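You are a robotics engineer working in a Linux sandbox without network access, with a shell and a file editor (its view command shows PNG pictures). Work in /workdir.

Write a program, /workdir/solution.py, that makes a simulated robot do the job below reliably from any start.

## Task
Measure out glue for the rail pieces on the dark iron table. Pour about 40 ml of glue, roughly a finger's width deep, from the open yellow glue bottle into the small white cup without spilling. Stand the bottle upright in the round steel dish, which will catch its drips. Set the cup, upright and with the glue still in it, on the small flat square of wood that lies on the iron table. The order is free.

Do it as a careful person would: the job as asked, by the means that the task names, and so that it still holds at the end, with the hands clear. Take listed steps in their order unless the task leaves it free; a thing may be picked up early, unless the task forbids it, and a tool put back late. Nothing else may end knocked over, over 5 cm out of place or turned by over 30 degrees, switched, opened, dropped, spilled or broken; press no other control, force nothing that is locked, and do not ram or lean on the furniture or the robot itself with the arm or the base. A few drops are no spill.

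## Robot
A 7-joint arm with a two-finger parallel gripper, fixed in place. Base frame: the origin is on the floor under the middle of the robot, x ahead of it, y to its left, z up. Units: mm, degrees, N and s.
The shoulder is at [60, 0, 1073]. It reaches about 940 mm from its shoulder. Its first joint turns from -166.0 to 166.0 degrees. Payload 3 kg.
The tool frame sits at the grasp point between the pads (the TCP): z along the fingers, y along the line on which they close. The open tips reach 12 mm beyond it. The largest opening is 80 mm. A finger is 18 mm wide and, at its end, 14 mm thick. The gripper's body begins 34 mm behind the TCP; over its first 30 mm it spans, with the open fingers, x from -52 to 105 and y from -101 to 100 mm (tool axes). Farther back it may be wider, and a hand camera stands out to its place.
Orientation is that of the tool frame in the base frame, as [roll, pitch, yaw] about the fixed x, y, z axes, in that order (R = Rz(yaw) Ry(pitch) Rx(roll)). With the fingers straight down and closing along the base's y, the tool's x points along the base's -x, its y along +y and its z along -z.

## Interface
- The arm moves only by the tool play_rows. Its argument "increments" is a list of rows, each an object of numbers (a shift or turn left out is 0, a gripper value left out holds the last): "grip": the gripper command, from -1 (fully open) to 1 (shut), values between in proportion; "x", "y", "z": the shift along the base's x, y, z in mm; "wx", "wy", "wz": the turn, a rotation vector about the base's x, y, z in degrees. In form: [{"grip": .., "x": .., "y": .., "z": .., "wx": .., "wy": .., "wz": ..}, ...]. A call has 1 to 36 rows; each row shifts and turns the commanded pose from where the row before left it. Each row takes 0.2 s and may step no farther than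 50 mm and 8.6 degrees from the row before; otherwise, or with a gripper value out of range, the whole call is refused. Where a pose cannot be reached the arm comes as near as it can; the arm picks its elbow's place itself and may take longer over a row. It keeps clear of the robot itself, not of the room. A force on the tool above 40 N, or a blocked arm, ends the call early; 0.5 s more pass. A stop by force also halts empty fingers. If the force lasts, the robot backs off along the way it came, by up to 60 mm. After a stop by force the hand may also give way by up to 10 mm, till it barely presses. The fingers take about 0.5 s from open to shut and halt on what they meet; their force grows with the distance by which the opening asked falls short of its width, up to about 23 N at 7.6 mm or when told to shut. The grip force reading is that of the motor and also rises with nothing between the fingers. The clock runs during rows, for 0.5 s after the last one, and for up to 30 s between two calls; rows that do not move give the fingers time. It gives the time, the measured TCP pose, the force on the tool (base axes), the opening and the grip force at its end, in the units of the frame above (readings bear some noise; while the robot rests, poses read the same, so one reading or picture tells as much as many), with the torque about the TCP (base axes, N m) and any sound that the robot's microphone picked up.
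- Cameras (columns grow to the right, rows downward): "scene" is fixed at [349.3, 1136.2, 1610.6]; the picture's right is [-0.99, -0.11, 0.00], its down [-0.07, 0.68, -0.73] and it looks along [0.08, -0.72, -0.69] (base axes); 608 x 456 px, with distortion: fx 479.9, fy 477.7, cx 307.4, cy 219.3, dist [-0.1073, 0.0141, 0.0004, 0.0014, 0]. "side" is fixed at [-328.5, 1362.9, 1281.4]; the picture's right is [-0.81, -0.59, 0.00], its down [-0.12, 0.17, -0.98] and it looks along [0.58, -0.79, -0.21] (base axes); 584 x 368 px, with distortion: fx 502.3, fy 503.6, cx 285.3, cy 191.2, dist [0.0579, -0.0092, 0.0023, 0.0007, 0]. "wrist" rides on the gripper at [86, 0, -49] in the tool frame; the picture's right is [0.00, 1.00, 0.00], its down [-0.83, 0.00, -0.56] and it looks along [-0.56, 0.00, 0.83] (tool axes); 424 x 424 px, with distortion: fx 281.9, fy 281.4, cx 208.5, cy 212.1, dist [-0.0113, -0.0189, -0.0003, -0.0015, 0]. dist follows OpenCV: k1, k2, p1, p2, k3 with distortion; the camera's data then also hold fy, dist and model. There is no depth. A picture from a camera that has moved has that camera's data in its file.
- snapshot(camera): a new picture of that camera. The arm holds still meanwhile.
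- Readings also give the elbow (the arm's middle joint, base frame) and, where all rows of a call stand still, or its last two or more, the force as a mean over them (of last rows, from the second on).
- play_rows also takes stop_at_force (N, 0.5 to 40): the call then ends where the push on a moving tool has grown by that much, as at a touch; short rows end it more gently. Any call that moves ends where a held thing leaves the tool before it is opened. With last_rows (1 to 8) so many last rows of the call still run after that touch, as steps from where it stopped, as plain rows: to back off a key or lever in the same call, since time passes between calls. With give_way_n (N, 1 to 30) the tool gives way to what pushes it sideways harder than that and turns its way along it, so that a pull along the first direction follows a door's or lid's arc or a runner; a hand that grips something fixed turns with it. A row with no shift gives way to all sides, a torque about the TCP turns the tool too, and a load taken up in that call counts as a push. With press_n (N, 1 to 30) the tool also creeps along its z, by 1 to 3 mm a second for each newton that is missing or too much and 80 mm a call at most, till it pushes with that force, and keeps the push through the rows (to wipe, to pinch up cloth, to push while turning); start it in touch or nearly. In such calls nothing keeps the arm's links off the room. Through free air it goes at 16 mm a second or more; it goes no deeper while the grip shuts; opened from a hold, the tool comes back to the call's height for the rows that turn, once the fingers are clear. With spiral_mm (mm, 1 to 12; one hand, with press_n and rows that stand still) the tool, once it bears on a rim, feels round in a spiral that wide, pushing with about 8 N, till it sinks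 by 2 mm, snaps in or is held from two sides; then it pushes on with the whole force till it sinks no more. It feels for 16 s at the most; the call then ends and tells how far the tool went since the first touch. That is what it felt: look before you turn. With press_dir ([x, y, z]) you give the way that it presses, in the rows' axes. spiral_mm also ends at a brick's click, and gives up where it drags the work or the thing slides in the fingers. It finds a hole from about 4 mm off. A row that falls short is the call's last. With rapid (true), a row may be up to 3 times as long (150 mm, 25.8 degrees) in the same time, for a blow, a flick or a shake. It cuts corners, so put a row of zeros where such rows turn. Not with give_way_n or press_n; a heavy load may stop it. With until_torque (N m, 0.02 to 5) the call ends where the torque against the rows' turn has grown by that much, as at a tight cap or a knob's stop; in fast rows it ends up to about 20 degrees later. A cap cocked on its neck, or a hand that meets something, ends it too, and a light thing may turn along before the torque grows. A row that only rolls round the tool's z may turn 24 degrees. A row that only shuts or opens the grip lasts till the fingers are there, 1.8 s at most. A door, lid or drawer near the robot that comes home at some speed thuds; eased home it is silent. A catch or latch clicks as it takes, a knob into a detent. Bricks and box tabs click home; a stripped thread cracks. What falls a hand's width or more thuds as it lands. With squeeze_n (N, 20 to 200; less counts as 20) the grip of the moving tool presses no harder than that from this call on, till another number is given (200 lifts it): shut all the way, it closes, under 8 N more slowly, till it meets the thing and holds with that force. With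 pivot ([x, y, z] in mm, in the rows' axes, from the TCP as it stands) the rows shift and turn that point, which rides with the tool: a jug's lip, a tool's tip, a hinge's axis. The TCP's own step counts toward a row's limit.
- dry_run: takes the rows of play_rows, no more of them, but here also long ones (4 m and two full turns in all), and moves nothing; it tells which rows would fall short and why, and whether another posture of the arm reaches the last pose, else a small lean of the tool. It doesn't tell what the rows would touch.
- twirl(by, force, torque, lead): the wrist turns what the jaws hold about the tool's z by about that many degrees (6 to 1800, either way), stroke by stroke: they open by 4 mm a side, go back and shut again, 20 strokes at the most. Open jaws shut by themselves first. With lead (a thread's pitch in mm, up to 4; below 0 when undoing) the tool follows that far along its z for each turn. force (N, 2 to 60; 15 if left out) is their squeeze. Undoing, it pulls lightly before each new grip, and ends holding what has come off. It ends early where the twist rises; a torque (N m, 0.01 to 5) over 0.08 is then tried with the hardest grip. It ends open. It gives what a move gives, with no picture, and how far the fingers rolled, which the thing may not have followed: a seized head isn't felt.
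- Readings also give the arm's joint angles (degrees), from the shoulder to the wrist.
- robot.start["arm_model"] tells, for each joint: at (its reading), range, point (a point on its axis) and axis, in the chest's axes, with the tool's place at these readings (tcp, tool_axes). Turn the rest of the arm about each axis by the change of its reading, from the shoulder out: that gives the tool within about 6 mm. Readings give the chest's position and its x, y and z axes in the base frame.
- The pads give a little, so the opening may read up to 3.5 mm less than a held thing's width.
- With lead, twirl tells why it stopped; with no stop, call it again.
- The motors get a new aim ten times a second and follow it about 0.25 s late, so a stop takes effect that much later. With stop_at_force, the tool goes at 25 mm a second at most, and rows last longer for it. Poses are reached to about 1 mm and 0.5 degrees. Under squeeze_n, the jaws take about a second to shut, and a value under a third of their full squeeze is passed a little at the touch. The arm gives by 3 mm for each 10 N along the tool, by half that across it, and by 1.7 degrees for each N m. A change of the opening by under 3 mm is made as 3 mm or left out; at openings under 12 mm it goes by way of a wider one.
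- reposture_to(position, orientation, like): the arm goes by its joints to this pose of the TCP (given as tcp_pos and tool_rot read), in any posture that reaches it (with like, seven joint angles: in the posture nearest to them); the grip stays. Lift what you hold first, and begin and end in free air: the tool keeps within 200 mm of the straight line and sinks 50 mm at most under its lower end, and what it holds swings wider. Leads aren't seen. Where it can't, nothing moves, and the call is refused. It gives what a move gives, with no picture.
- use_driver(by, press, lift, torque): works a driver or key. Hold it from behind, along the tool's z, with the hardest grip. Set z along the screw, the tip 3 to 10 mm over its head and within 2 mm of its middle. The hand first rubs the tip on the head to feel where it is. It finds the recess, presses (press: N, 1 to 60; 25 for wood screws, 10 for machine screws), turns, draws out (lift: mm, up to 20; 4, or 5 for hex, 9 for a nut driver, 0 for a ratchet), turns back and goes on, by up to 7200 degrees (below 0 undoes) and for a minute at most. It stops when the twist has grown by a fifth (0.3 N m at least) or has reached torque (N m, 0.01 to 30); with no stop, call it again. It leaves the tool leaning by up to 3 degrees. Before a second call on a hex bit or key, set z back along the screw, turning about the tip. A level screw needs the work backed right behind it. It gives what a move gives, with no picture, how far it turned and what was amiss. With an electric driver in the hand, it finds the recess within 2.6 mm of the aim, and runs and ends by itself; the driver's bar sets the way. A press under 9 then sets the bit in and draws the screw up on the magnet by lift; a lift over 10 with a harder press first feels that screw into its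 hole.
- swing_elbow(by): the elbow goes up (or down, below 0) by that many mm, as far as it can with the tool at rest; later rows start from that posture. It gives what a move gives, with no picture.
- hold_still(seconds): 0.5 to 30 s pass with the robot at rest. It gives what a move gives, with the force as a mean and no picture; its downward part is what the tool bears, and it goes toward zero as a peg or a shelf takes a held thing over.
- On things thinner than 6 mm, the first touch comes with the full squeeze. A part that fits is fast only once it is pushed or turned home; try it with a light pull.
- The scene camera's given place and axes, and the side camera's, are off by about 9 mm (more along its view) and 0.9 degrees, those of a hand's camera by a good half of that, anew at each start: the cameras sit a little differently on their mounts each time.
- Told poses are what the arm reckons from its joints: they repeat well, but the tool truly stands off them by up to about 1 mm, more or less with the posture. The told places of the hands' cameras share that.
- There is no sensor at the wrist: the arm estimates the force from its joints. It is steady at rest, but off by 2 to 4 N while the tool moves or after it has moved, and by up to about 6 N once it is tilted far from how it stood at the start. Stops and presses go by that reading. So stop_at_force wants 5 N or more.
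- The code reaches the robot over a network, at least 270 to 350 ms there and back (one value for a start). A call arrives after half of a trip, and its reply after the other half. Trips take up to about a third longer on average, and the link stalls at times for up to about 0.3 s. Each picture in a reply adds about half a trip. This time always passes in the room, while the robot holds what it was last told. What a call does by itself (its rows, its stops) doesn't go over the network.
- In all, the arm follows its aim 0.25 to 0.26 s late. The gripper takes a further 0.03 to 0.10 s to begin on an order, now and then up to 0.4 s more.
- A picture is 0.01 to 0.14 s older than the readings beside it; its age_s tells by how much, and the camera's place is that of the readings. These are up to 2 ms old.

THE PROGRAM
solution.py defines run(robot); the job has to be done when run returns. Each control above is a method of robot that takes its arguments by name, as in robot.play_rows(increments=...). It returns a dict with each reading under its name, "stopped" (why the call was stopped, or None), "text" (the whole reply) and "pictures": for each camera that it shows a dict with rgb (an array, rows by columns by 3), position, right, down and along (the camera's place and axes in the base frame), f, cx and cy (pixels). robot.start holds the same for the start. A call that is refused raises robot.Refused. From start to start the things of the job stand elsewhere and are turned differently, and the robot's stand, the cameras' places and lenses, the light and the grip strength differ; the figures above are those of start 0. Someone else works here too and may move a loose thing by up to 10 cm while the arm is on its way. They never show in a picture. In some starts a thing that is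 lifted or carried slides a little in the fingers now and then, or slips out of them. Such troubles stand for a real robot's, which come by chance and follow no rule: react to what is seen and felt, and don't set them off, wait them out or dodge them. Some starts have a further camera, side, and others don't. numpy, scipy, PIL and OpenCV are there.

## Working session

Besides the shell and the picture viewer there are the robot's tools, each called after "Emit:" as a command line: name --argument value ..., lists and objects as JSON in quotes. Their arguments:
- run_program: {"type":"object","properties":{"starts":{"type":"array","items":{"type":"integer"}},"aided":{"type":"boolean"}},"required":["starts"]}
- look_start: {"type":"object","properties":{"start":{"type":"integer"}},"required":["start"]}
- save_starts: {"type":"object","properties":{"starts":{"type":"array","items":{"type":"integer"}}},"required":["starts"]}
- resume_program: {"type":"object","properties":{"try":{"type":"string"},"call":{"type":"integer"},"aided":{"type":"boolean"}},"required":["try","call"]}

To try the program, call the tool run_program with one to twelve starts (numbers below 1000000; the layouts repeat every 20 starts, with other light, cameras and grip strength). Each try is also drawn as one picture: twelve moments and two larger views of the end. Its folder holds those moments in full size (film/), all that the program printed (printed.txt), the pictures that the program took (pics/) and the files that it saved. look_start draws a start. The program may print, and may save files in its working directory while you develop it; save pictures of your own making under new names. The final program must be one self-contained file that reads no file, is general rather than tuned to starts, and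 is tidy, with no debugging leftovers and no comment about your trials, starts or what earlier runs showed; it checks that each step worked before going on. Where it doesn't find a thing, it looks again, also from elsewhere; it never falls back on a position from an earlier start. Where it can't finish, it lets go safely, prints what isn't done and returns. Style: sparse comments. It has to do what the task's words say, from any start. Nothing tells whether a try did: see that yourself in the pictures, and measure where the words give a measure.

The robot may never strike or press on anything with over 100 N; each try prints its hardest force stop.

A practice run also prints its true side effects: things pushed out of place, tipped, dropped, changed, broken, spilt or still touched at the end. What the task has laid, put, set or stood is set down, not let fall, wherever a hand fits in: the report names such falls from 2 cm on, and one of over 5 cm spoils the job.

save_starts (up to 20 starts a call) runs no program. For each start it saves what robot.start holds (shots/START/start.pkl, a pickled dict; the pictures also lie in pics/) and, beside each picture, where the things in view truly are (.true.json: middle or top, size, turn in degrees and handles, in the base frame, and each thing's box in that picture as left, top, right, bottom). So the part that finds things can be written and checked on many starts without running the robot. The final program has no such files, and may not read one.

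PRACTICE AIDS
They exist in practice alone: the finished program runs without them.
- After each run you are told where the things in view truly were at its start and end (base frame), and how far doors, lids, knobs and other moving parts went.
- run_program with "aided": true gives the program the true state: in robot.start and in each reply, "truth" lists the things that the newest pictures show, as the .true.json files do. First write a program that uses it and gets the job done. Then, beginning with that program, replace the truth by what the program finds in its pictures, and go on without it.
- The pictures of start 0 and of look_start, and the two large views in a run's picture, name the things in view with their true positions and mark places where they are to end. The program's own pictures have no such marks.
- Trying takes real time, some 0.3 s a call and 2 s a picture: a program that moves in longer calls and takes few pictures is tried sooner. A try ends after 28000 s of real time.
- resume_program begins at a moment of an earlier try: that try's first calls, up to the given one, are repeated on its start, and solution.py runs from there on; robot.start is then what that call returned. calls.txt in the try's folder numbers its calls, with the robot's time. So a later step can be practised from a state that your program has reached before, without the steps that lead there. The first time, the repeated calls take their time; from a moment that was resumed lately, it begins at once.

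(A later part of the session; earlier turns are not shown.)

```bash
cd /workdir; cat src/bb_things.py src/f_eyes.py
```

```text
def ring(guesses, radius, height, blur, count=32):
    """Points just inside and just outside a level circle."""
    return [guesses[:, None, :3] + circle(radius + side * blur, height, count) for side in (-1, 1)]


def silhouette(view, feet, blur, low, high, counts, axes=np.eye(3)):
    """Points just inside and outside the edge of a cone between two (radius, height) circles.

    counts tells how many lie on the low circle's near arc, on each flank and on the high one's far arc.
    """
    eye = ((view.position - feet[:, None, :3]) @ axes)[:, 0]
    widening = (high[0] - low[0]) * (eye[:, 2] - low[1]) / (high[1] - low[1])
    flank = np.degrees(np.arccos(np.clip((low[0] + widening) / (norm(eye[:, :2]) + 1e-6), -1, 1)))[:, None]
    near, up, far = [(np.arange(count) + 0.5) / max(count, 1) for count in counts]
    angles = np.c_[flank * (2 * near - 1), flank + 0 * up, -flank + 0 * up, flank + (360 - 2 * flank) * far]
    along = np.r_[0 * near, up, up, 1 + 0 * far]
    outward = unit(bearing(eye)[:, None] + angles)
    outward[(flank < 15) & (along < 1)] = np.nan
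    radius, height = [np.interp(along, (0, 1), ends)[:, None] for ends in zip(low, high)]
    return [feet[:, None, :3] + ((radius + side * blur) * outward + height * UP) @ np.swapaxes(axes, -1, -2)
            for side in (-1, 1)]


def cup_outline(view, guesses, blur):
    inside, outside = ring(guesses, CUP_R, CUP_H, blur)
    rim = view.step("white", inside, outside, 0.4) - np.clip(6 * view.sample("warm", inside) - 0.8, 0, 1)
    glue = np.where(guesses[:, 2:3] > TABLE + 5, view.step("yellow", inside, outside, 0.25), -2)
    wall = view.step("red", *silhouette(view, guesses, blur, (CUP_FOOT_R, 0), (CUP_R, CUP_H), (6, 3, 0)), 0.3)
    return np.c_[np.maximum(rim, glue), wall]


def rim_outline(view, guesses, blur):
    """From close by the cup's rim is a bright line."""
    return view.step("white", ring(guesses, CUP_R - 0.6, CUP_H, 0, 72)[0], ring(guesses, CUP_R, CUP_H, blur, 72)[1], 0.2)


def bottle_outline(view, guesses, blur):
    body = silhouette(view, guesses, blur, (BOTTLE_R, 2), (BOTTLE_R, SHOULDER_H), (8, 11, 8))
    neck = silhouette(view, guesses, min(blur, 6), (NECK_R, NECK_H), (NECK_R, BOTTLE_H), (0, 1, 6))
    inside, outside = np.concatenate([body, neck], 2)
    evidence = view.step("yellow", inside, outside, 0.15) - np.clip(6 * view.sample("green", inside) - 0.7, 0, 1.5)
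    return evidence * np.where(guesses[:, 2:3] > TABLE + 5, 1.4, 1)  # the dish mirrors the yellow and dulls the edge


def jar_outline(view, guesses, blur):
    """The dark amber oil in a glass jar, the one other tall thing on the table."""
    edge = silhouette(view, guesses, blur, (JAR_R - 3, 8), (JAR_R - 3, 0.55 * JAR_H), (10, 4, 10))
    amber = np.minimum(view.step("yellow", *edge, 0.2), 2 - 5 * np.abs(view.sample("warm", edge[0]) - 0.42))
    return amber - np.clip(4 * view.step("red", *edge, 1) - 1.4, 0, 1.5)


def dish_outline(view, guesses, blur):
    inside, outside = ring(guesses, DISH_R, DISH_H, blur)
    lip = ring(guesses, DISH_R - blur / 4, DISH_H, 0)[0]
    rim = np.maximum(view.step("red", lip, outside, 0.4), view.step("warm", inside, outside, 0.15))
    floor = view.step("bright", *ring(guesses, DISH_FLOOR_R, DISH_FLOOR, blur, 16), 0.4)
    return np.c_[rim, floor]


def wood_outline(view, guesses, blur):
    normals = np.repeat(unit(np.arange(4) * 90.0), 8, 0)
    half = np.array([WOOD_L, WOOD_W, 0]) / 2
    edge = (normals + np.cross(UP, normals) * np.tile(np.linspace(-0.85, 0.85, 8), 4)[:, None]) * half
    top = placed(edge + WOOD_H * UP, guesses)
    outward = placed(normals, guesses) - guesses[:, None, :3]
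    lowest = top - WOOD_H * UP * (((view.position - top) * outward).sum(-1, keepdims=True) > 0)
    inside, outside = top - blur * outward, lowest + blur * outward
    tint = np.clip(5 * view.sample("yellow", inside) - 1.2, 0, 1) + np.clip(-8 * view.sample("warm", inside), 0, 1)
    return view.step("white", inside, outside, 0.4) - tint


def fit_rim(view, cup):
    """The cup's place to a fraction of a mm, from its rim's edge; None unless that is seen near cup."""
    spokes = np.stack([circle(radius, CUP_H, 120) for radius in CUP_R + np.arange(-6, 6, 0.15)], 1) + cup
    fall = -ndimage.gaussian_filter1d(view.sample("white", spokes), 3, axis=1, order=1)
    clear = np.isfinite(fall).all(1) & (np.nan_to_num(fall).max(1) > 0.012)
    if clear.sum() < 24:
        return None
    rays = spokes[clear, fall[clear].argmax(1)] - view.position

    def residuals(place):
        rim = view.position + rays * (place[2] + CUP_H - view.position[2]) / rays[:, 2:]
        return np.r_[norm(rim[:, :2] - place[:2]) - CUP_R, 0.3 * (place[2] - cup[2])]

    fit = least_squares(residuals, least_squares(residuals, cup, loss="soft_l1").x, loss="cauchy", f_scale=0.3)
    return fit.x if (np.abs(fit.fun) < 0.6).sum() > max(20, 0.5 * clear.sum()) else None


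def cup_inner_radius(height):
    return CUP_FOOT_R - CUP_WALL + (CUP_R - CUP_FOOT_R) * height / CUP_H


def volume_at(level):
    low, high = cup_inner_radius(CUP_FLOOR), cup_inner_radius(level)
    return np.pi * (level - CUP_FLOOR) * (low ** 2 + low * high + high ** 2) / 3000


def glue_volume(view, cup):
    """The ml of glue in the cup, from where the yellow meets its wall or else from the puddle's size."""
    def colours(radii, heights):
        points = np.stack([circle(radius, height, 90) for radius, height in np.broadcast(radii, heights)])
        eye = view.position - cup
        at_rim = points + (eye - points) * (CUP_H - points[..., 2:]) / (eye[2] - points[..., 2:])
        return np.where(norm(at_rim[..., :2]) < CUP_R - 2.5, view.sample("yellow", cup + points), np.nan)

    def medians(rows):
        return np.array([np.median(row[np.isfinite(row)]) if np.isfinite(row).sum() > 12 else np.nan for row in rows])

    levels = np.arange(CUP_FLOOR - 4, CUP_H - 2, 0.25)
    wall, floor = colours(cup_inner_radius(levels), levels), colours(29 * np.linspace(0.02, 1, 20) ** 0.5, CUP_FLOOR)
    steps = medians(wall[:-20] - wall[20:])
    if np.isfinite(floor).mean() < 0.12 or np.isnan(steps[:80]).any():
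        return None
    covered = (floor > np.nanmin(medians(wall[40:])) + 0.11).sum() / np.isfinite(floor).sum()
    if np.nanmax(steps) > 0.07 and covered > 0.15:
        falls = np.nan_to_num(medians(-ndimage.gaussian_filter1d(wall, 3, axis=0, order=1)))
        edge = np.nanargmax(steps) + falls[np.nanargmax(steps):][:21].argmax()
        return max(volume_at(levels[edge]), PUDDLE_ML * covered)
    return PUDDLE_ML * covered if covered < 0.9 else None


def held_outline(hold):
    """The outline of a bottle in the hand, for guesses of its mouth's place and its swing, in the tool frame."""
    def outline(view, guesses, blur):
        axes = swing_matrix(guesses[:, 3]) @ hold.axes
        feet = guesses[:, :3] - BOTTLE_H * axes[..., 2]
        lips = [feet[:, None] + circle(NECK_R + out * blur / 3, BOTTLE_H, 48) @ np.swapaxes(axes, 1, 2)
                for out in (-1, 1)]
        neck = silhouette(view, feet, blur / 2, (NECK_R, NECK_H + 6), (NECK_R, BOTTLE_H), (0, 3, 0), axes)
        body = silhouette(view, feet, 0.7 * blur, (BOTTLE_R, 100), (BOTTLE_R, SHOULDER_H), (0, 3, 24), axes)
        edges = [np.concatenate([a, b, np.delete(c, np.s_[13:23], 1)], 1) for a, b, c in zip(lips, neck, body)]
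        evidence = np.maximum(np.abs(view.step("bright", *edges, 0.18)), np.abs(view.step("yellow", *edges, 0.09)))
        off_pads = np.abs((feet * axes[..., 0]).sum(1) - GRIP_BACK)
        change = 0.005 * norm(guesses[:, :3] - hold.point(BOTTLE_H * UP)) + 0.008 * np.abs(guesses[:, 3])
        return evidence - (change + 0.012 * off_pads)[:, None]
    return outline


def fit_held(view, hold):
    """The mouth's place and the swing of a held bottle, which may have slid or swung between the pads."""
    slide, ahead, aside, swing = grid(np.arange(-24, 5, 1.2), np.arange(-4, 7, 1.2), (-1.2, 0, 1.2),
                                      np.arange(-5, 18, 2.5)).T
    mouths = hold.point(BOTTLE_H * UP) + np.c_[ahead, aside, slide] @ hold.axes.T
    guesses = np.c_[(swing_matrix(swing) @ mouths[..., None])[..., 0], swing]
    scores = rate(held_outline(hold), [view], guesses, 2.5)
    return max((climb(held_outline(hold), [view], guess, (0.7, 0.5, 0.7, 2), (2.5, 1.3))
                for guess in guesses[np.argsort(-scores)[:24:6]]), key=lambda item: item[1])


class Thing(NamedTuple):
    outline: Callable
    profiles: tuple  # convex pieces, each as (radius, height) circles
    sure: float  # the rating from which it counts as found
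    support: str = None
    balls: np.ndarray = None
    opening: float = 0.0
    widths: tuple = ()

    @property
    def radius(self):
        return max(radius for radius, _ in self.profiles[0])

    @property
    def height(self):
        return self.profiles[-1][-1][1]

    def gripped(self, width):
        return self.widths[0] < width < self.widths[1]

    def solids(self, foot, axes=np.eye(3), margin=2.5):
        return [foot + np.concatenate([circle(radius + margin, height, 24) for radius, height in profile]) @ axes.T
                for profile in self.profiles]


THINGS = {
    "bottle": Thing(bottle_outline, (((BOTTLE_R, 0), (BOTTLE_R, SHOULDER_H), (NECK_R, NECK_H)),
                                     ((NECK_R, NECK_H), (NECK_R, BOTTLE_H))),
                    0.5, "dish", BOTTLE_BALLS, FULL_OPENING, (55, 68)),
    "cup": Thing(cup_outline, (((CUP_FOOT_R, 0), (CUP_R, CUP_H)),), 0.6, "wood", CUP_BALLS, CUP_OPENING, (1.5, 9)),
    "dish": Thing(dish_outline, (((DISH_R, 0), (DISH_R, DISH_H)),), 0.55),
    "wood": Thing(wood_outline, (((48.0, 0), (48.0, WOOD_H)),), 0.7),
    "jar": Thing(jar_outline, (((JAR_R, 0), (JAR_R, JAR_H)),), 0.3),
}
NEEDED = ("bottle", "cup", "dish", "wood")
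SEATS = {"wood": (WOOD_H, 40.0), "dish": (DISH_FLOOR, 36.0)}  # how high and how wide a support carries a thing


def turned(name, places):
    turns = np.arange(0, 180, 15) if name == "wood" else [0]
    return np.c_[np.repeat(places, len(turns), 0), np.tile(turns, len(places))]


class Eyes:
    """Takes pictures and keeps track of where the things stand."""

    def __init__(self, robot, move, arm):
        self.robot, self.move, self.arm = robot, move, arm
        self.room = self.mount = None
        self.scene_mount, self.at, self.last_at, self.false_alarms = np.zeros(6), {}, {}, 0
        pictures = robot.start["pictures"]
        self.first = [self.scene(pictures["scene"]), self.wrist(pictures["wrist"])]

    def hand(self):
        return carried(hand_balls(self.move.width), self.move.pose[:3], axes_of(self.move.pose))

    def in_hand(self, name, hold):
        tool = axes_of(self.move.pose)
        return THINGS[name].solids(self.move.pose[:3] + tool @ hold.foot, tool @ hold.axes) if name else []

    def wrist(self, picture=None):
        view = View(picture or self.robot.snapshot(camera="wrist")["pictures"]["wrist"])
        if self.mount is None:
            return view.without(ball_solids(self.hand()[-8:] + (0, 0, 0, 2)))
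        return view.corrected(self.mount).without(ball_solids(self.hand()[-8:]))

    def scene(self, picture=None):
        view = View(picture or self.robot.snapshot(camera="scene")["pictures"]["scene"])
        return view.corrected(self.scene_mount).without(ball_solids(np.r_[self.hand(), self.arm.balls(self.move.q)]))

    def scene_middle(self):
        scene = self.first[0]
        return scene.position + scene.axes[:, 2] * (TABLE - scene.position[2]) / scene.axes[2, 2]

    def find_room(self, views):
        self.room, score = find_room(self.first + views)
        return score > 0.25

    def cylinders(self, *left_out):
        if self.mount is None:
            return [(0, 0, 3000, TABLE + BOTTLE_H + 20)]
        return [(x, y, THINGS[name].radius + 1, z + THINGS[name].height)
                for name, (x, y, z) in {**self.last_at, **self.at}.items() if name not in left_out]

    def missing(self):
        return [name for name in NEEDED if name not in self.at]

    def seat(self, support):
        return self.at[support] + SEATS[support][0] * UP

    def stands_on(self, name, support):
        if name not in self.at or support not in self.at:
            return False
        offset = self.at[name] - self.seat(support)
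        return abs(offset[2]) < 5 and norm(offset) < {"wood": 12, "dish": 28}[support]

    def lose(self, name):
        if name in self.at:
            self.last_at[name] = self.at.pop(name)

    def guesses(self, name, places, held=None):
        """Ways for a thing to stand at those of these places on the table that have room for it."""
        thing, local = THINGS[name], self.room.to_table(places)
        places = places[(local[:, 0] > 0) & (local[:, 0] < 560) & (np.abs(local[:, 1]) > 80) & (local[:, 1] < 700)]
        for other in set(self.at) - {name, held, thing.support}:
            if THINGS[other].support != name:
                places = places[norm(places[:, :2] - self.at[other][:2]) > 0.8 * thing.radius + 0.6 * THINGS[other].radius]
        if thing.support in self.at:
            height, reach = SEATS[thing.support]
            off = norm(places - self.at[thing.support])
            places = np.r_[places[off > reach], places[off <= reach] + height * UP]
        return turned(name, places)

    def search(self, name, views, guesses, blurs=(8, 4, 2), least=0.45):
        if not len(guesses):
            return None, -1.0
        guess, score = search(THINGS[name].outline, views, guesses, (1, 1, 0, 1.5 * (name == "wood")), blurs, least)
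        return guess[:3], score

    def uncovered(self, name, views, held=None):
        """The views less what may hide this thing."""
        taller = [solid for other, place in self.at.items() for solid in THINGS[other].solids(place)
                  if other not in (held, "jar") and THINGS[other].height > THINGS[name].height]
        return [view.without(taller + self.room.overhead_bars()) for view in views]

    def seek(self, views):
        """Searches the whole table for what is missing; far from where it last stood it must be plain to see."""
        places = self.room.to_base(grid(np.arange(10, 560, 10), np.arange(-400, 690, 10), [TABLE]))
        for name in THINGS:
            if views and name not in self.at:
                place, score = self.search(name, self.uncovered(name, views), self.guesses(name, places))
                shift = norm(place - self.last_at[name]) if name in self.last_at and score > 0 else None
                if score > THINGS[name].sure + 0.12 * (shift is not None and shift > 150):
                    self.at[name] = place
                    self.false_alarms += shift is not None and shift < 10

    def study(self, views):
        self.mount = calibrate(views)
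        views = [view.corrected(self.mount) for view in views]
        self.room = refine_room(self.room, views)[0]
        self.seek(views)

    def align_scene(self):
        """Corrects the scene camera so that it sees the things where the wrist camera has found them."""
        scene, views = self.first[0], [self.first[0], self.scene()]
        near = grid(np.arange(-48, 49, 6), np.arange(-48, 49, 6), [0])
        middles = np.array([THINGS[name].height / 2 * UP for name in NEEDED])
        places = np.array([self.at[name] for name in NEEDED])
        seen = np.array([self.search(name, self.uncovered(name, views), turned(name, self.at[name] + near))[0]
                         for name in NEEDED])

        def directions(view, points):
            local = (points + middles - view.position) @ view.axes
            return 1000 * local[:, :2] / local[:, 2:]

        def residuals(mount):
            error = directions(scene.corrected(mount), places) - directions(scene, seen)
            return np.r_[error.ravel(), mount / (6, 6, 9, 0.6, 0.6, 0.6)]

        rough = least_squares(residuals, np.zeros(6), loss="soft_l1", f_scale=2).x
        self.scene_mount = least_squares(residuals, rough, loss="cauchy", f_scale=2).x

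    def sight(self, name, views):
        """How much of a thing's outline these views can show, where it is thought to be."""
        guesses = turned(name, self.at[name][None])
        return sum(np.isfinite(THINGS[name].outline(view, guesses, 3)).mean() for view in views)

    def follow(self, name, views, held):
        """The place of a thing that may have been moved; None if it is gone from there and not found nearby."""
        old, sure = self.at[name], THINGS[name].sure
        around = grid(np.arange(-120, 121, 10), np.arange(-120, 121, 10), [TABLE - old[2]])
        far, far_score = self.search(name, views, self.guesses(name, old + around, held))
        if self.sight(name, views) < 0.35 + 0.5 * self.false_alarms:
            return far if far_score > sure + 0.15 and norm(far - old) > 20 else old
        place, score = self.search(name, views, turned(name, old[None]), (4, 2), 0.15)
        if far_score > max(sure, score + 0.15):
            place, score = far, far_score
        if score < 0.25:
            return None
        doubt = 8 if self.sight(name, views[:1]) > 0.35 else 20  # the scene camera alone is less exact
        return place if score > sure and norm(place - old) > doubt else old

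    def review(self, target=None, held=None, hold=None):
        """Looks whether things still stand where they were, closest at the target. Returns their shifts."""
        views = [view.without(self.in_hand(held, hold)) for view in (self.wrist(), self.scene())]
        shifts = {}
        for name in [name for name in NEEDED if name in self.at and name != held]:
            if name == "wood" and held == "bottle" and self.stands_on("cup", "wood"):
                continue
            old, clear = self.at[name], self.uncovered(name, views, held)
            place = self.follow(name, clear, held)
            if place is None:
                self.lose(name)
                continue
            self.at[name] = place
            if name == target and self.sight(name, clear[:1]) > 0.7:
                place, score = self.search(name, clear[:1], turned(name, self.at[name][None]), (3, 1.5))
                if score > 0.35:
                    self.at[name] = place
            shifts[name] = norm(self.at[name] - old)
        return shifts

    def confirms(self, name):
        """Tells whether the cup or the bottle, now close to the fingers, is still in its place."""
        near = grid(np.arange(-5, 6), np.arange(-5, 6), [0], [0]) + np.r_[self.at[name], 0]
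        outline, blur, least = (rim_outline, 1.5, 0.4) if name == "cup" else (bottle_outline, 3, 0.22)
        return rate(outline, self.uncovered(name, [self.wrist()]), near, blur, 0.25).max() > least

    def update_hold(self, hold, view=None):
        """Follows the bottle's slide and swing between the pads."""
        view, tool = copy.copy(view or self.wrist()), axes_of(self.move.pose)
        view.position, view.axes = (view.position - self.move.pose[:3]) @ tool, tool.T @ view.axes
        (*mouth, swing), score = fit_held(view, hold)
        if score > 0.5 and (norm(mouth - hold.point(BOTTLE_H * UP)) > 2.5 or abs(swing) > 3):
            hold.axes, hold.pitch = swing_matrix(swing) @ hold.axes, hold.pitch + swing
            hold.foot = mouth - BOTTLE_H * hold.axes[:, 2]

    def gauge(self, hold=None):
        """The ml of glue in the cup, or None if the cup's inside is not seen."""
        view = self.wrist()
        if hold:
            self.update_hold(hold, view)
            view = view.without(self.in_hand("bottle", hold))
        rough = self.search("cup", [view], turned("cup", self.at["cup"][None]), (4, 2), 0.3)[0]
        for guess in (self.at["cup"], rough):
            cup = fit_rim(view, guess)
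            if cup is not None:
                self.at["cup"] = np.r_[cup[:2], guess[2]]
                return glue_volume(view, cup)
        return None

    def steady_gauge(self, hold=None):
        volumes = [volume for volume in (self.gauge(hold) for _ in range(3)) if volume is not None]
        return float(np.median(volumes)) if volumes else None
```

```bash
cd /workdir; cat src/c_plan.py src/d_move.py src/e_grasp.py z_log.py; sed -n 68,104p src/g_job.py
```

```text
class Hold:
    """How an upright thing sits in the hand: its foot and its axes in the tool frame."""

    def __init__(self, pose, foot, balls):
        tool = axes_of(pose)
        self.foot = (np.asarray(foot) - pose[:3]) @ tool
        self.axes = tool.T @ yaw_matrix(pose[3])
        self.lean, self.pitch, self.shape = pose[4], pose[5], balls

    @property
    def balls(self):
        return carried(self.shape, self.foot, self.axes)

    @property
    def height(self):
        """How far over its foot the thing is gripped."""
        return -self.foot @ self.axes[:, 2]

    def point(self, point):
        return self.foot + self.axes @ point

    def pose_for(self, place, heading, tilt=0.0, point=(0, 0, 0)):
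        """The tool pose that brings a point of the thing to a place, tipped forward by tilt."""
        heading, tilt = np.broadcast_arrays(np.asarray(heading, float), np.asarray(tilt, float))
        pose = np.stack([0 * tilt] * 3 + [heading, self.lean + 0 * tilt, self.pitch + tilt], -1)
        pose[..., :3] = place - axes_of(pose) @ self.point(point)
        return pose


def crowding(gap, wanted):
    """The cost of passing something closely; infinite for a touch."""
    return np.where(gap < 2, np.inf, 3 * np.maximum(0, 1 - gap / wanted) ** 2)


class Planner:
    """Chooses among many ways to do a move the one that is clearest of things and of joint limits."""

    LEVELS = (0, 25, 40, 60, 85, 115, 150, 190, 250)

    def __init__(self, arm, room):
        self.arm, self.room = arm, room

    def hand_cost(self, paths, balls, cylinders, wanted=25, table=True):
        gap = self.room.clearance(carried(balls, paths[..., :3], axes_of(paths)), cylinders, table)
        return crowding(gap.min(-1), wanted)

    def arm_cost(self, q, paths, cylinders):
        postures, miss = self.arm.follow(q, paths)
        gap = self.room.clearance(self.arm.balls(postures), cylinders).min(-1)
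        cost = crowding(gap - 5, 35) + self.arm.strain(postures).max(-1)
        return np.where(miss > 4, np.inf, cost), postures

    def freest(self, poses, balls, cylinders):
        """The first of these poses that is well clear of everything, or else the clearest."""
        gaps = self.room.clearance(carried(balls, poses[:, :3], axes_of(poses)), cylinders, table=False)
        return poses[np.minimum(gaps, 8).argmax()]

    def routes(self, start, q, goals, opening, cylinders, hold=None, over=()):
        """For each goal the cost, the corners and the last posture of the best way up, across and down.

        The cylinders in over may be touched at the way's two ends by a held thing.
        """
        ends = np.repeat(goals[:, None], 2, 1)
        turn = wrap(goals[:, 3] - start[3])
        ends[:, 0, 3], ends[:, 1, 3] = start[3] + turn, start[3] + turn - np.copysign(360, turn)
        ends = ends.reshape(-1, 6)
        hand, things = hand_balls(opening), [*cylinders, *over]
        best, ways = np.full(len(ends), np.inf), np.zeros((len(ends), 5, 6))
        for level, detour in itertools.product(self.LEVELS, range(3)):
            cost = level / 150 + 0.15 * (detour > 0)
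            todo = np.flatnonzero((best > cost) & (np.abs(ends[:, 3] - start[3]) < 260))
            if not len(todo):
                continue
            corners = np.stack(np.broadcast_arrays(start, start, start, ends[todo], ends[todo]), 1)
            corners[:, 1:4, 2] = np.maximum(corners[:, 1:4, 2], np.minimum(start[2], ends[todo, 2:3]) + level)
            corners[:, 2] = (corners[:, 1] + corners[:, 3]) / 2
            if detour:
                corners[:, 2] = corners[:, 2 * detour - 1] - np.r_[140 * unit(self.room.yaw), 0, 0, 0]
            paths = between(list(corners.swapaxes(0, 1)), (5, *[(11, 11), (7, 17), (17, 7)][detour], 5))
            cost += self.hand_cost(paths, hand, things) + self.hand_cost(paths[:, 4:-5], hand, things) / 2
            if hold is not None:
                cost += self.hand_cost(paths, hold.balls, cylinders, 10, table=False)
                cost += self.hand_cost(paths[:, 4:-5], hold.balls, things, 22)
            better = cost < best[todo]
            best[todo[better]], ways[todo[better]] = cost[better], corners[better]
        last = np.zeros((len(ends), 7))
        good = np.flatnonzero(np.isfinite(best))
        if len(good):
            cost, postures = self.arm_cost(q, between(list(ways[good].swapaxes(0, 1)), (3, 16, 16, 3)), things)
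            best[good] += cost + np.abs(ends[good, 3] - start[3]) / 400
            last[good] = postures[:, -1]
        pick = 2 * np.arange(len(goals)) + best.reshape(-1, 2).argmin(1)
        return best[pick], ways[pick], last[pick]

    def repostures(self, q, tops, ways, opening, cylinders):
        """For each approach the cost and the joint angles of the best posture to take up above it."""
        seeds = np.array([[-0.6 * side * elbow, 30, side * elbow, 100, side * roll, bend, side * 50]
                          for side in (-1, 1) for elbow in (-45, 0, 45) for roll, bend in ((120, 40), (20, 100))], float)
        index = np.repeat(np.arange(len(ways)), len(seeds))
        seeds = np.tile(seeds, (len(ways), 1))
        seeds[:, 0] += bearing(ways[index, -1] - np.r_[self.arm.shoulder, 0, 0, 0])
        descents = np.linspace(ways[:, 0], tops, 7, axis=1)
        paths = np.concatenate([ways[:, ::-1], descents], 1)[index]
        cost, postures = self.arm_cost(self.arm.solve(seeds, paths[:, 0], 30)[0], paths, cylinders)
        cost += self.hand_cost(descents, hand_balls(opening), cylinders, 16)[index] / 3
        swings = np.linspace(q, postures[:, -1], 14, axis=1)
        balls = np.concatenate([carried(hand_balls(opening), *self.arm.forward(swings)[:2]), self.arm.balls(swings)], -2)
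        cost += crowding(self.room.clearance(balls, cylinders).min(-1), 60) + norm(postures[:, -1] - q) / 800
        pick = cost.reshape(len(ways), -1).argmin(1) + np.searchsorted(index, np.arange(len(ways)))
        return cost[pick], postures[pick, -1]


class Mover:
    """Sends moves to the robot and keeps its latest readings."""

    def __init__(self, robot):
        self.robot, self.cramped = robot, False
        self.note(robot.start)
        self.aim = self.pose

    def note(self, reply):
        self.reply, self.width = reply, reply["width"]
        self.q = np.array(reply["joint angles"], float)
        self.pose = pose_of(reply["tcp_pos"], Rotation.from_euler("xyz", reply["tool_rot"], degrees=True).as_matrix())
        self.time = reply["time_s"]
        if reply["stopped"]:
            self.aim = self.pose
        return reply

    def call(self, control, **arguments):
        try:
            return self.note(getattr(self.robot, control)(**arguments))
        except self.robot.Refused as refusal:
            raise Trouble(f"a move was refused: {refusal}") from refusal

    def play(self, poses, opening=None, **options):
        """One row for each pose. Tells whether all rows ran."""
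        for first in range(0, len(poses), 36):
            chunk = np.array([self.aim, *poses[first:first + 36]])
            turns = Rotation.from_matrix(axes_of(chunk))
            steps = np.c_[np.diff(chunk[:, :3], axis=0), (turns[1:] * turns[:-1].inv()).as_rotvec(degrees=True)]
            rows = [dict(zip(("x", "y", "z", "wx", "wy", "wz"), map(float, step))) for step in steps]
            if opening is not None:
                rows[0]["grip"] = 1 - opening / 40
            if self.call("play_rows", increments=rows, **options)["stopped"]:
                return False
            self.aim = chunk[-1]
        return True

    def eased(self, corners, step, turn):
        """Poses through the corners, slowing down at each of them."""
        corners = np.array(corners, float).reshape(-1, 6)
        corners[:, 3] += 360 * np.round((self.aim[3] - corners[0, 3]) / 360)
        if len(corners) > 3 and np.allclose(corners[2], (corners[1] + corners[3]) / 2):
            corners = np.delete(corners, 2, 0)
        poses = []
        for a, b in zip([self.aim, *corners], corners):
            length = max(norm(b[:3] - a[:3]) / step, np.abs(b[3:] - a[3:]).sum() / turn)
            if length > 0.15:
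                count = int(np.ceil(length + 1.4))
                weights = np.minimum(1, 0.3 + 0.5 * np.minimum(np.arange(count), np.arange(count)[::-1]))
                weights = np.r_[weights, np.ones(max(0, int(np.ceil(length - weights.sum()))))]
                weights = np.r_[np.sort(weights)[::2], np.sort(weights)[1::2][::-1]]
                poses += [a + (b - a) * t for t in np.cumsum(weights) / weights.sum()]
        return poses or [corners[-1]]

    def go(self, corners, step=42.0, turn=7.5, **options):
        poses = self.eased(corners, step, turn)
        if not self.play(poses, **options):
            raise Trouble(f"a move was stopped: {self.reply['stopped']}")
        if norm(self.pose[:3] - poses[-1][:3]) > 10:
            self.cramped = True
            raise Blocked("a move fell short")

    def set_opening(self, opening):
        self.call("play_rows", increments=[{"grip": 1 - opening / 40}])

    def wait(self, seconds):
        self.call("hold_still", seconds=seconds)

    def reposture(self, pose, like):
        self.cramped = False
        rotation = Rotation.from_matrix(axes_of(pose)).as_euler("xyz", degrees=True)
        self.call("reposture_to", position=pose[:3].tolist(), orientation=rotation.tolist(), like=like.tolist())
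        if self.reply["stopped"]:
            raise Trouble(f"a change of posture was stopped: {self.reply['stopped']}")
        self.aim = pose


LIP = np.array([NECK_R, 0, BOTTLE_H])
TILTS = np.arange(0.0, 96.0, 5.0)


def backed(poses, back, up=0.0):
    poses = raised(poses, up)
    poses[..., :3] -= back * axes_of(poses)[..., 2]
    return poses


def approaches(entries, poses):
    return np.linspace(entries, poses, 6, axis=1)


def out_of_cup(grips):
    return backed(grips, 44, np.interp(grips[..., 5], (34, 55), (12, 27)))


def cup_grips(cup):
    """Approaches that end pinching the cup's wall, one finger inside, and how little each is liked."""
    heading, side, pitch = grid(np.arange(0, 360, 8), (-1, 1), (85, 70, 55, 42, 34)).T
    depth, slope = np.interp(pitch, (34, 55), (8, 11))[:, None], (CUP_R - CUP_FOOT_R) / CUP_H
    grips = np.c_[cup + (CUP_R - 2.5 - slope * depth) * unit(heading + 90 * side) + (CUP_H - depth) * UP,
                  heading, -side * 0.8 * np.degrees(np.arctan(slope)), pitch]
    return approaches(out_of_cup(grips), grips), ((85 - pitch) / 45) ** 2


def bottle_grips(bottle, ahead):
    """Approaches that end with the palm at the bottle's side, where it keeps the bottle from swinging."""
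    turn, higher, steep = grid(np.arange(-90, 91, 3), (0, 5, 10), (0, 1)).T
    grips = np.c_[bottle - GRIP_BACK * unit(ahead + turn) + (GRIP_HEIGHT + higher)[:, None] * UP,
                  ahead + turn, 0 * turn, GRIP_PITCH + 0 * turn]
    entries = np.where(steep[:, None], backed(grips, 65, 70), backed(grips, 80, 30))
    return approaches(entries, grips), higher / 10 + 0.3 * steep


def camera_poses(target, distances, headings, pitches):
    """Tool poses from which the wrist camera looks straight at a point."""
    distance, heading, pitch = grid(distances, headings, pitches).T
    poses = np.c_[np.zeros((len(pitch), 3)), heading, 0 * pitch, pitch]
    poses[:, :3] = target - np.einsum("nij,nj->ni", axes_of(poses), CAMERA_AT + distance[:, None] * CAMERA_ALONG)
    return poses


def pour_lips(room, hold, cup, headings, cylinders):
    """For each heading where the bottle's lip is to be at TILTS, as low over the cup as is safe."""
    lips = cup + CUP_H * UP - np.interp(TILTS, (0, 45), (75, 6))[:, None] * unit(headings)[:, None]
    arcs = hold.pose_for(lips, headings[:, None], TILTS, LIP)
    balls = np.r_[hold.balls, hand_balls(2 * BOTTLE_R)]
    heights = np.full(arcs.shape[:2], 250.0)
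    for height in range(244, 30, -6):
        trial = raised(arcs, height)
        gap = room.clearance(carried(balls, trial[..., :3], axes_of(trial)), cylinders)
        heights[(gap > np.interp(TILTS, (0, 30, 45, 60), (24, 36, 36, 17))) & (heights < height + 11)] = height
    return raised(lips, np.maximum.accumulate(heights[:, ::-1], 1)[:, ::-1])

import pickle, contextlib, traceback
NM={'bottle':'glue bottle','cup':'glue cup','dish':'steel parts dish','wood':'rail offcut'}
class Spy:
    """logs every call"""
    def __init__(s,robot):
        s.r=robot;s.start=robot.start;s.Refused=robot.Refused;s.log=[];s.T={};s.job=None;s.last=robot.start;s.upd(robot.start)
    def upd(s,r):
        for t in r.get('truth',[]):
            n=t['name'];held=s.job and s.job.held and NM[s.job.held]
            if n in s.T and n!=held and n!=getattr(s,'was',None) and norm(np.array(t['centre'])-s.T[n]['centre'])>3: print('   MOVED',n,s.T[n]['centre'],t['centre'],t['tilt'],s.last['time_s'])
            s.T[n]=t
        s.was=s.job and s.job.held and NM[s.job.held]
    def __getattr__(s,n):
        def f(**k):
            r=getattr(s.r,n)(**k)
            if n=='snapshot':
                s.upd(r);j=s.job;c=k['camera']
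                tag='/'.join([f.name for f in traceback.extract_stack() if f.name in TAGS][-3:])
                s.log.append((tag,c,r['pictures'][c],{k:v for k,v in s.last.items() if k not in('pictures','truth','arm_model')},r.get('truth',[]),
                    dict(at=dict(j.eyes.at),held=j.held,hold=j.hold and dict(vars(j.hold)),mount=j.eyes.mount,room=j.eyes.room and (j.eyes.room.origin,j.eyes.room.yaw),T=dict(s.T),tilt=j.tilt,sm=j.eyes.scene_mount)))
            else:
                s.last=r
                if r['stopped']: print('   stop',r['time_s'],r['stopped'][:60],r['tcp_pos'],r['width'],r['contact_force'])
            return r
        return f
TAGS='close_in set_down survey locate take put pour trickle inspect check_result carry settled check_hold gauge recover put_aside'.split()
def traced(job):
    def tp(n):
        t=job.move.robot.T.get(NM.get(n))
        return t and np.r_[t['centre'][:2],t['foot_top_z'][0]]
    def errs(): return ' '.join(n[0]+(str((p-tp(n)).round()) if tp(n) is not None else str(p.round())) for n,p in job.eyes.at.items() if n!=job.held and n!='jar')
    for n in ('take','pour','put','hover','set_down','inspect','put_aside','set_back','trickle','leave'):
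        def w(f,n=n):
            def g(*a): print(job.move.time,n,*[x for x in a if isinstance(x,str)],job.move.pose.round(),job.move.width,job.move.reply['grasp_force']);return f(*a)
            return g
        setattr(job,n,w(getattr(job,n)))
    E=job.eyes
    def after(n,show):
        f=getattr(E,n)
        def g(*a): r=f(*a);show(r,*a);return r
        setattr(E,n,g)
    after('seek',lambda r,v:print('   seek',len(v),errs(),'jar' in E.at))
    after('review',lambda r,*a:print('   rev',{k[0]:round(float(v)) for k,v in r.items() if v>.5},errs()))
    after('gauge',lambda r,*a:print(f'   {job.move.time} {job.tilt:.1f} {-1 if r is None else r:.1f}'))
    after('confirms',lambda r,*a:print(f'   {job.move.time} {job.move.pose[2]-860:.1f} 1.0','' if r else 'NO'))
    old={}
    def hs(r,h,*a):
        if old.get('f') is not h.foot: print('   hold',h.foot,round(h.pitch,1))
        old['f']=h.foot
    after('update_hold',hs)
_run,_Job=run,Job
def run(robot):
    global Job
    np.set_printoptions(precision=1,suppress=True,linewidth=150);spy=Spy(robot)
    def Job(r):
        j=spy.job=_Job(r);traced(j);return j
    with open('out.txt','w') as f,contextlib.redirect_stdout(f):
        try: _run(spy)
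        except Exception as x: print(traceback.format_exc());print('CRASH',repr(x)[:100])
    print(*[l[:100].strip() for l in open('out.txt') if l.startswith(('Try','Giv','Done','Not','CRASH'))][-4:],sep='\n',end='');pickle.dump(spy.log[:160],open('log.pkl','wb'))
            poses = camera_poses(room.to_base([x, y, TABLE]), (450, 390), room.yaw + heading + np.array([0, -25, 25]),
                                 (68, 80))
            if self.visit(poses, np.abs(poses[:, 3] - poses[0, 3]) / 80 + norm(poses - poses[0]) / 500):
                views.append(self.eyes.wrist())
        return views

    def survey(self):
        move, eyes, views = self.move, self.eyes, []
        ahead = bearing(eyes.scene_middle() - self.arm.shoulder)
        side = np.sign(wrap(bearing(move.pose - np.r_[self.arm.shoulder, 0, 0, 0]) - ahead)) or 1
        for turn in side * np.array([22, -22, -60, 60]):
            move.go([*(self.arm.shoulder + 400 * unit(ahead + turn))[:2], 1290, 180 + ahead + 0.3 * turn, 0, 92])
            views.append(eyes.wrist())
            if len(views) > 1 and eyes.find_room(views):
                break
        else:
            raise Trouble("the iron table was not found")
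        self.planner = Planner(self.arm, eyes.room)
        eyes.study(views + self.view_table(self.STATIONS[:3]))
        self.planner = Planner(self.arm, eyes.room)
        self.locate(self.STATIONS[::-1])
        eyes.align_scene()

    def locate(self, stations=STATIONS):
        """Looks from further places for whatever is missing."""
        if not self.eyes.missing():
            return
        self.visit(self.ways_up())
        views = []
        for station in stations:
            views += self.view_table([station])
            if len(views) > 1:
                self.eyes.seek(views[-3:])
            if not self.eyes.missing():
                return
        raise Gone("could not find the " + " or the ".join(self.eyes.missing()))
```

```bash
cd /workdir; cat pm.py sp.py; python sp.py '014_*'; ls runs
```

```text
from dev import *
import re
def pours(pat):
    for f in sorted(glob.glob(f'runs/{pat}/out.txt')):
        o=[];on=False;hp=14;h0=None
        for l in open(f):
            m=re.match(r'   ([\d.]+) ([\d.-]+) ([\d.-]+) ?(\w*)$',l.rstrip('\n'))
            if l.startswith('   hold'): hp=float(l.split()[-1])
            if 'trickle' in l: on=True
            if re.match(r'[\d.]+ put bottle',l) and on: break
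            if m and on: o.append((float(m[1]),float(m[2])+hp,float(m[3]),hp))
        if o: yield f.split('/')[1],np.array(o)
def cells(R=31,r=14.5):
    z,x=grid(np.arange(2.5,168,1),np.arange(-31,31.1,.5)).T;rad=np.interp(z,(0,135,148,168),(R,R,r,r));w=2*np.sqrt(np.maximum(rad**2-x**2,0))*.5/1000
    return z[w>0]-168,x[w>0]-r,w[w>0]
Z,X,W=cells()
def kept(t,head=0):
    h=Z*np.cos(np.radians(t))-X*np.sin(np.radians(t));return (W*np.clip((head-h)/1+.5,0,1)).sum()
if __name__=='__main__':
    print([(t,round(kept(t))) for t in range(55,96,3)])
    for n,o in pours('01[034]_*'):
        if np.ptp(o[o[:,2]>0,3])>.6: continue
        k=o[:,1].argmax();v=o[:,2];top=np.maximum.accumulate(o[:,1])-14
        J=[i for i in range(1,k+1) if v[i]>v[:i].max()+3.5]+[len(v)-1]
        print(n[2:].replace('start',''),' '.join(f'{top[i]:.1f}:{v[i]:.0f}({kept(top[i])+v[i]:.0f})' for i in J))
import sys,re,glob
for f in sorted(glob.glob(f'runs/{sys.argv[1]}/out.txt')):
    o=[];on=False;prev=''
    for l in open(f):
        m=re.match(r'   ([\d.]+) ([\d.-]+) ([\d.-]+) ?(\w*)$',l.rstrip('\n'))
        if m and m[3]!='1.0' :
            v=float(m[3])
            if v>0.5 or on: o.append(f'{float(m[2]):.0f}:{v:.0f}' if f'{float(m[2]):.0f}'!=prev else f'{v:.0f}');on=True;prev=f'{float(m[2]):.0f}'
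        elif m and m[4]: o.append('NO')
        elif 'trickle' in l and on: o.append('|')
        elif re.match(r'[\d.]+ (set_back|put_aside|leave)|Try|   MOVED',l): o.append('<'+re.sub(r'\[.*','',l.strip())[:50]+'>')
        elif l.startswith('   hold') and on: o.append('h')
    print(f.split('/')[1][4:],*o)
start300 66:3 67:6 6 68:8 8 69:8 70:12 19 18 18 18 71:18 19 72:18 18 73:26 29 28 28 74:28 32 75:30 32 31 30 65:28 28 28 28 | 68:27 69:28 28 70:28 27 71:28 72:28 28 73:27 74:28 27 75:29 29 76:28 29 77:31 78:56 68:58 58 58 0:61 62 62
start301 83:6 13 14 20 21 25 26 24 84:26 27 85:26 35 37 75:41 41 41 0:43 43 44
start302 77:1 7 12 15 15 15 78:16 15 79:24 24 24 24 80:25 26 81:26 28 82:29 83:47 73:52 53 53 h 0:2 1 1 52 52 52
start303 <MOVED glue cup > <104.8 put_aside > <MOVED glue bottle > 77:1 78:4 12 14 14 17 18 79:19 18 80:21 81:27 27 32 32 32 32 82:35 41 72:46 46 46 0:48 49 48
start304 77:3 78:8 15 18 18 18 18 79:20 20 80:22 81:28 31 33 33 33 33 82:38 72:45 46 46 0:47 46 46
start306 <MOVED glue cup > NO 78:2 79:8 10 10 12 80:13 22 23 25 24 25 81:32 32 33 33 82:33 33 83:43 73:46 46 46 0:48 48 48
start307 <MOVED glue cup > <Trying again: there is no clear way for the cup to> <52.6 put_aside > <Trying again: a move was stopped: stopped in row 7> 79:4 80:7 8 9 81:18 19 19 18 82:19 19 83:28 34 73:38 38 38 h 0:34 35 34
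start315 <MOVED glue cup > 65:1 66:2 67:8 9 14 14 14 68:14 14 69:21 18 70:18 18 71:21 24 28 28 28 72:29 28 73:29 74:36 38 64:38 38 38 0:39 39 39
start316 81:7 12 12 12 12 13 82:18 22 23 23 23 83:22 84:31 33 38 74:39 38 39 0:40 40 40
start317 72:1 74:4 75:6 12 16 16 16 16 16 76:16 16 77:24 27 28 29 29 78:30 33 79:37 69:38 39 39 h 0:41 40 41
start318 80:2 81:4 11 16 18 18 18 82:18 21 83:23 29 28 28 84:28 36 40 74:41 41 41 h 0:42 42 42
start319 72:3 73:10 14 17 18 18 74:18 19 75:22 76:27 28 29 32 33 77:35 38 67:42 41 42 0:44 42 43
010_start10
010_start13
010_start15
010_start16
010_start17
010_start18
011_start100
011_start101
011_start102
011_start103
011_start104
011_start106
011_start107
011_start112
011_start114
011_start119
013_start112
013_start114
013_start205
013_start208
013_start209
013_start210
013_start211
013_start213
014_start300
014_start301
014_start302
014_start303
014_start304
014_start306
014_start307
014_start315
014_start316
014_start317
014_start318
014_start319
```

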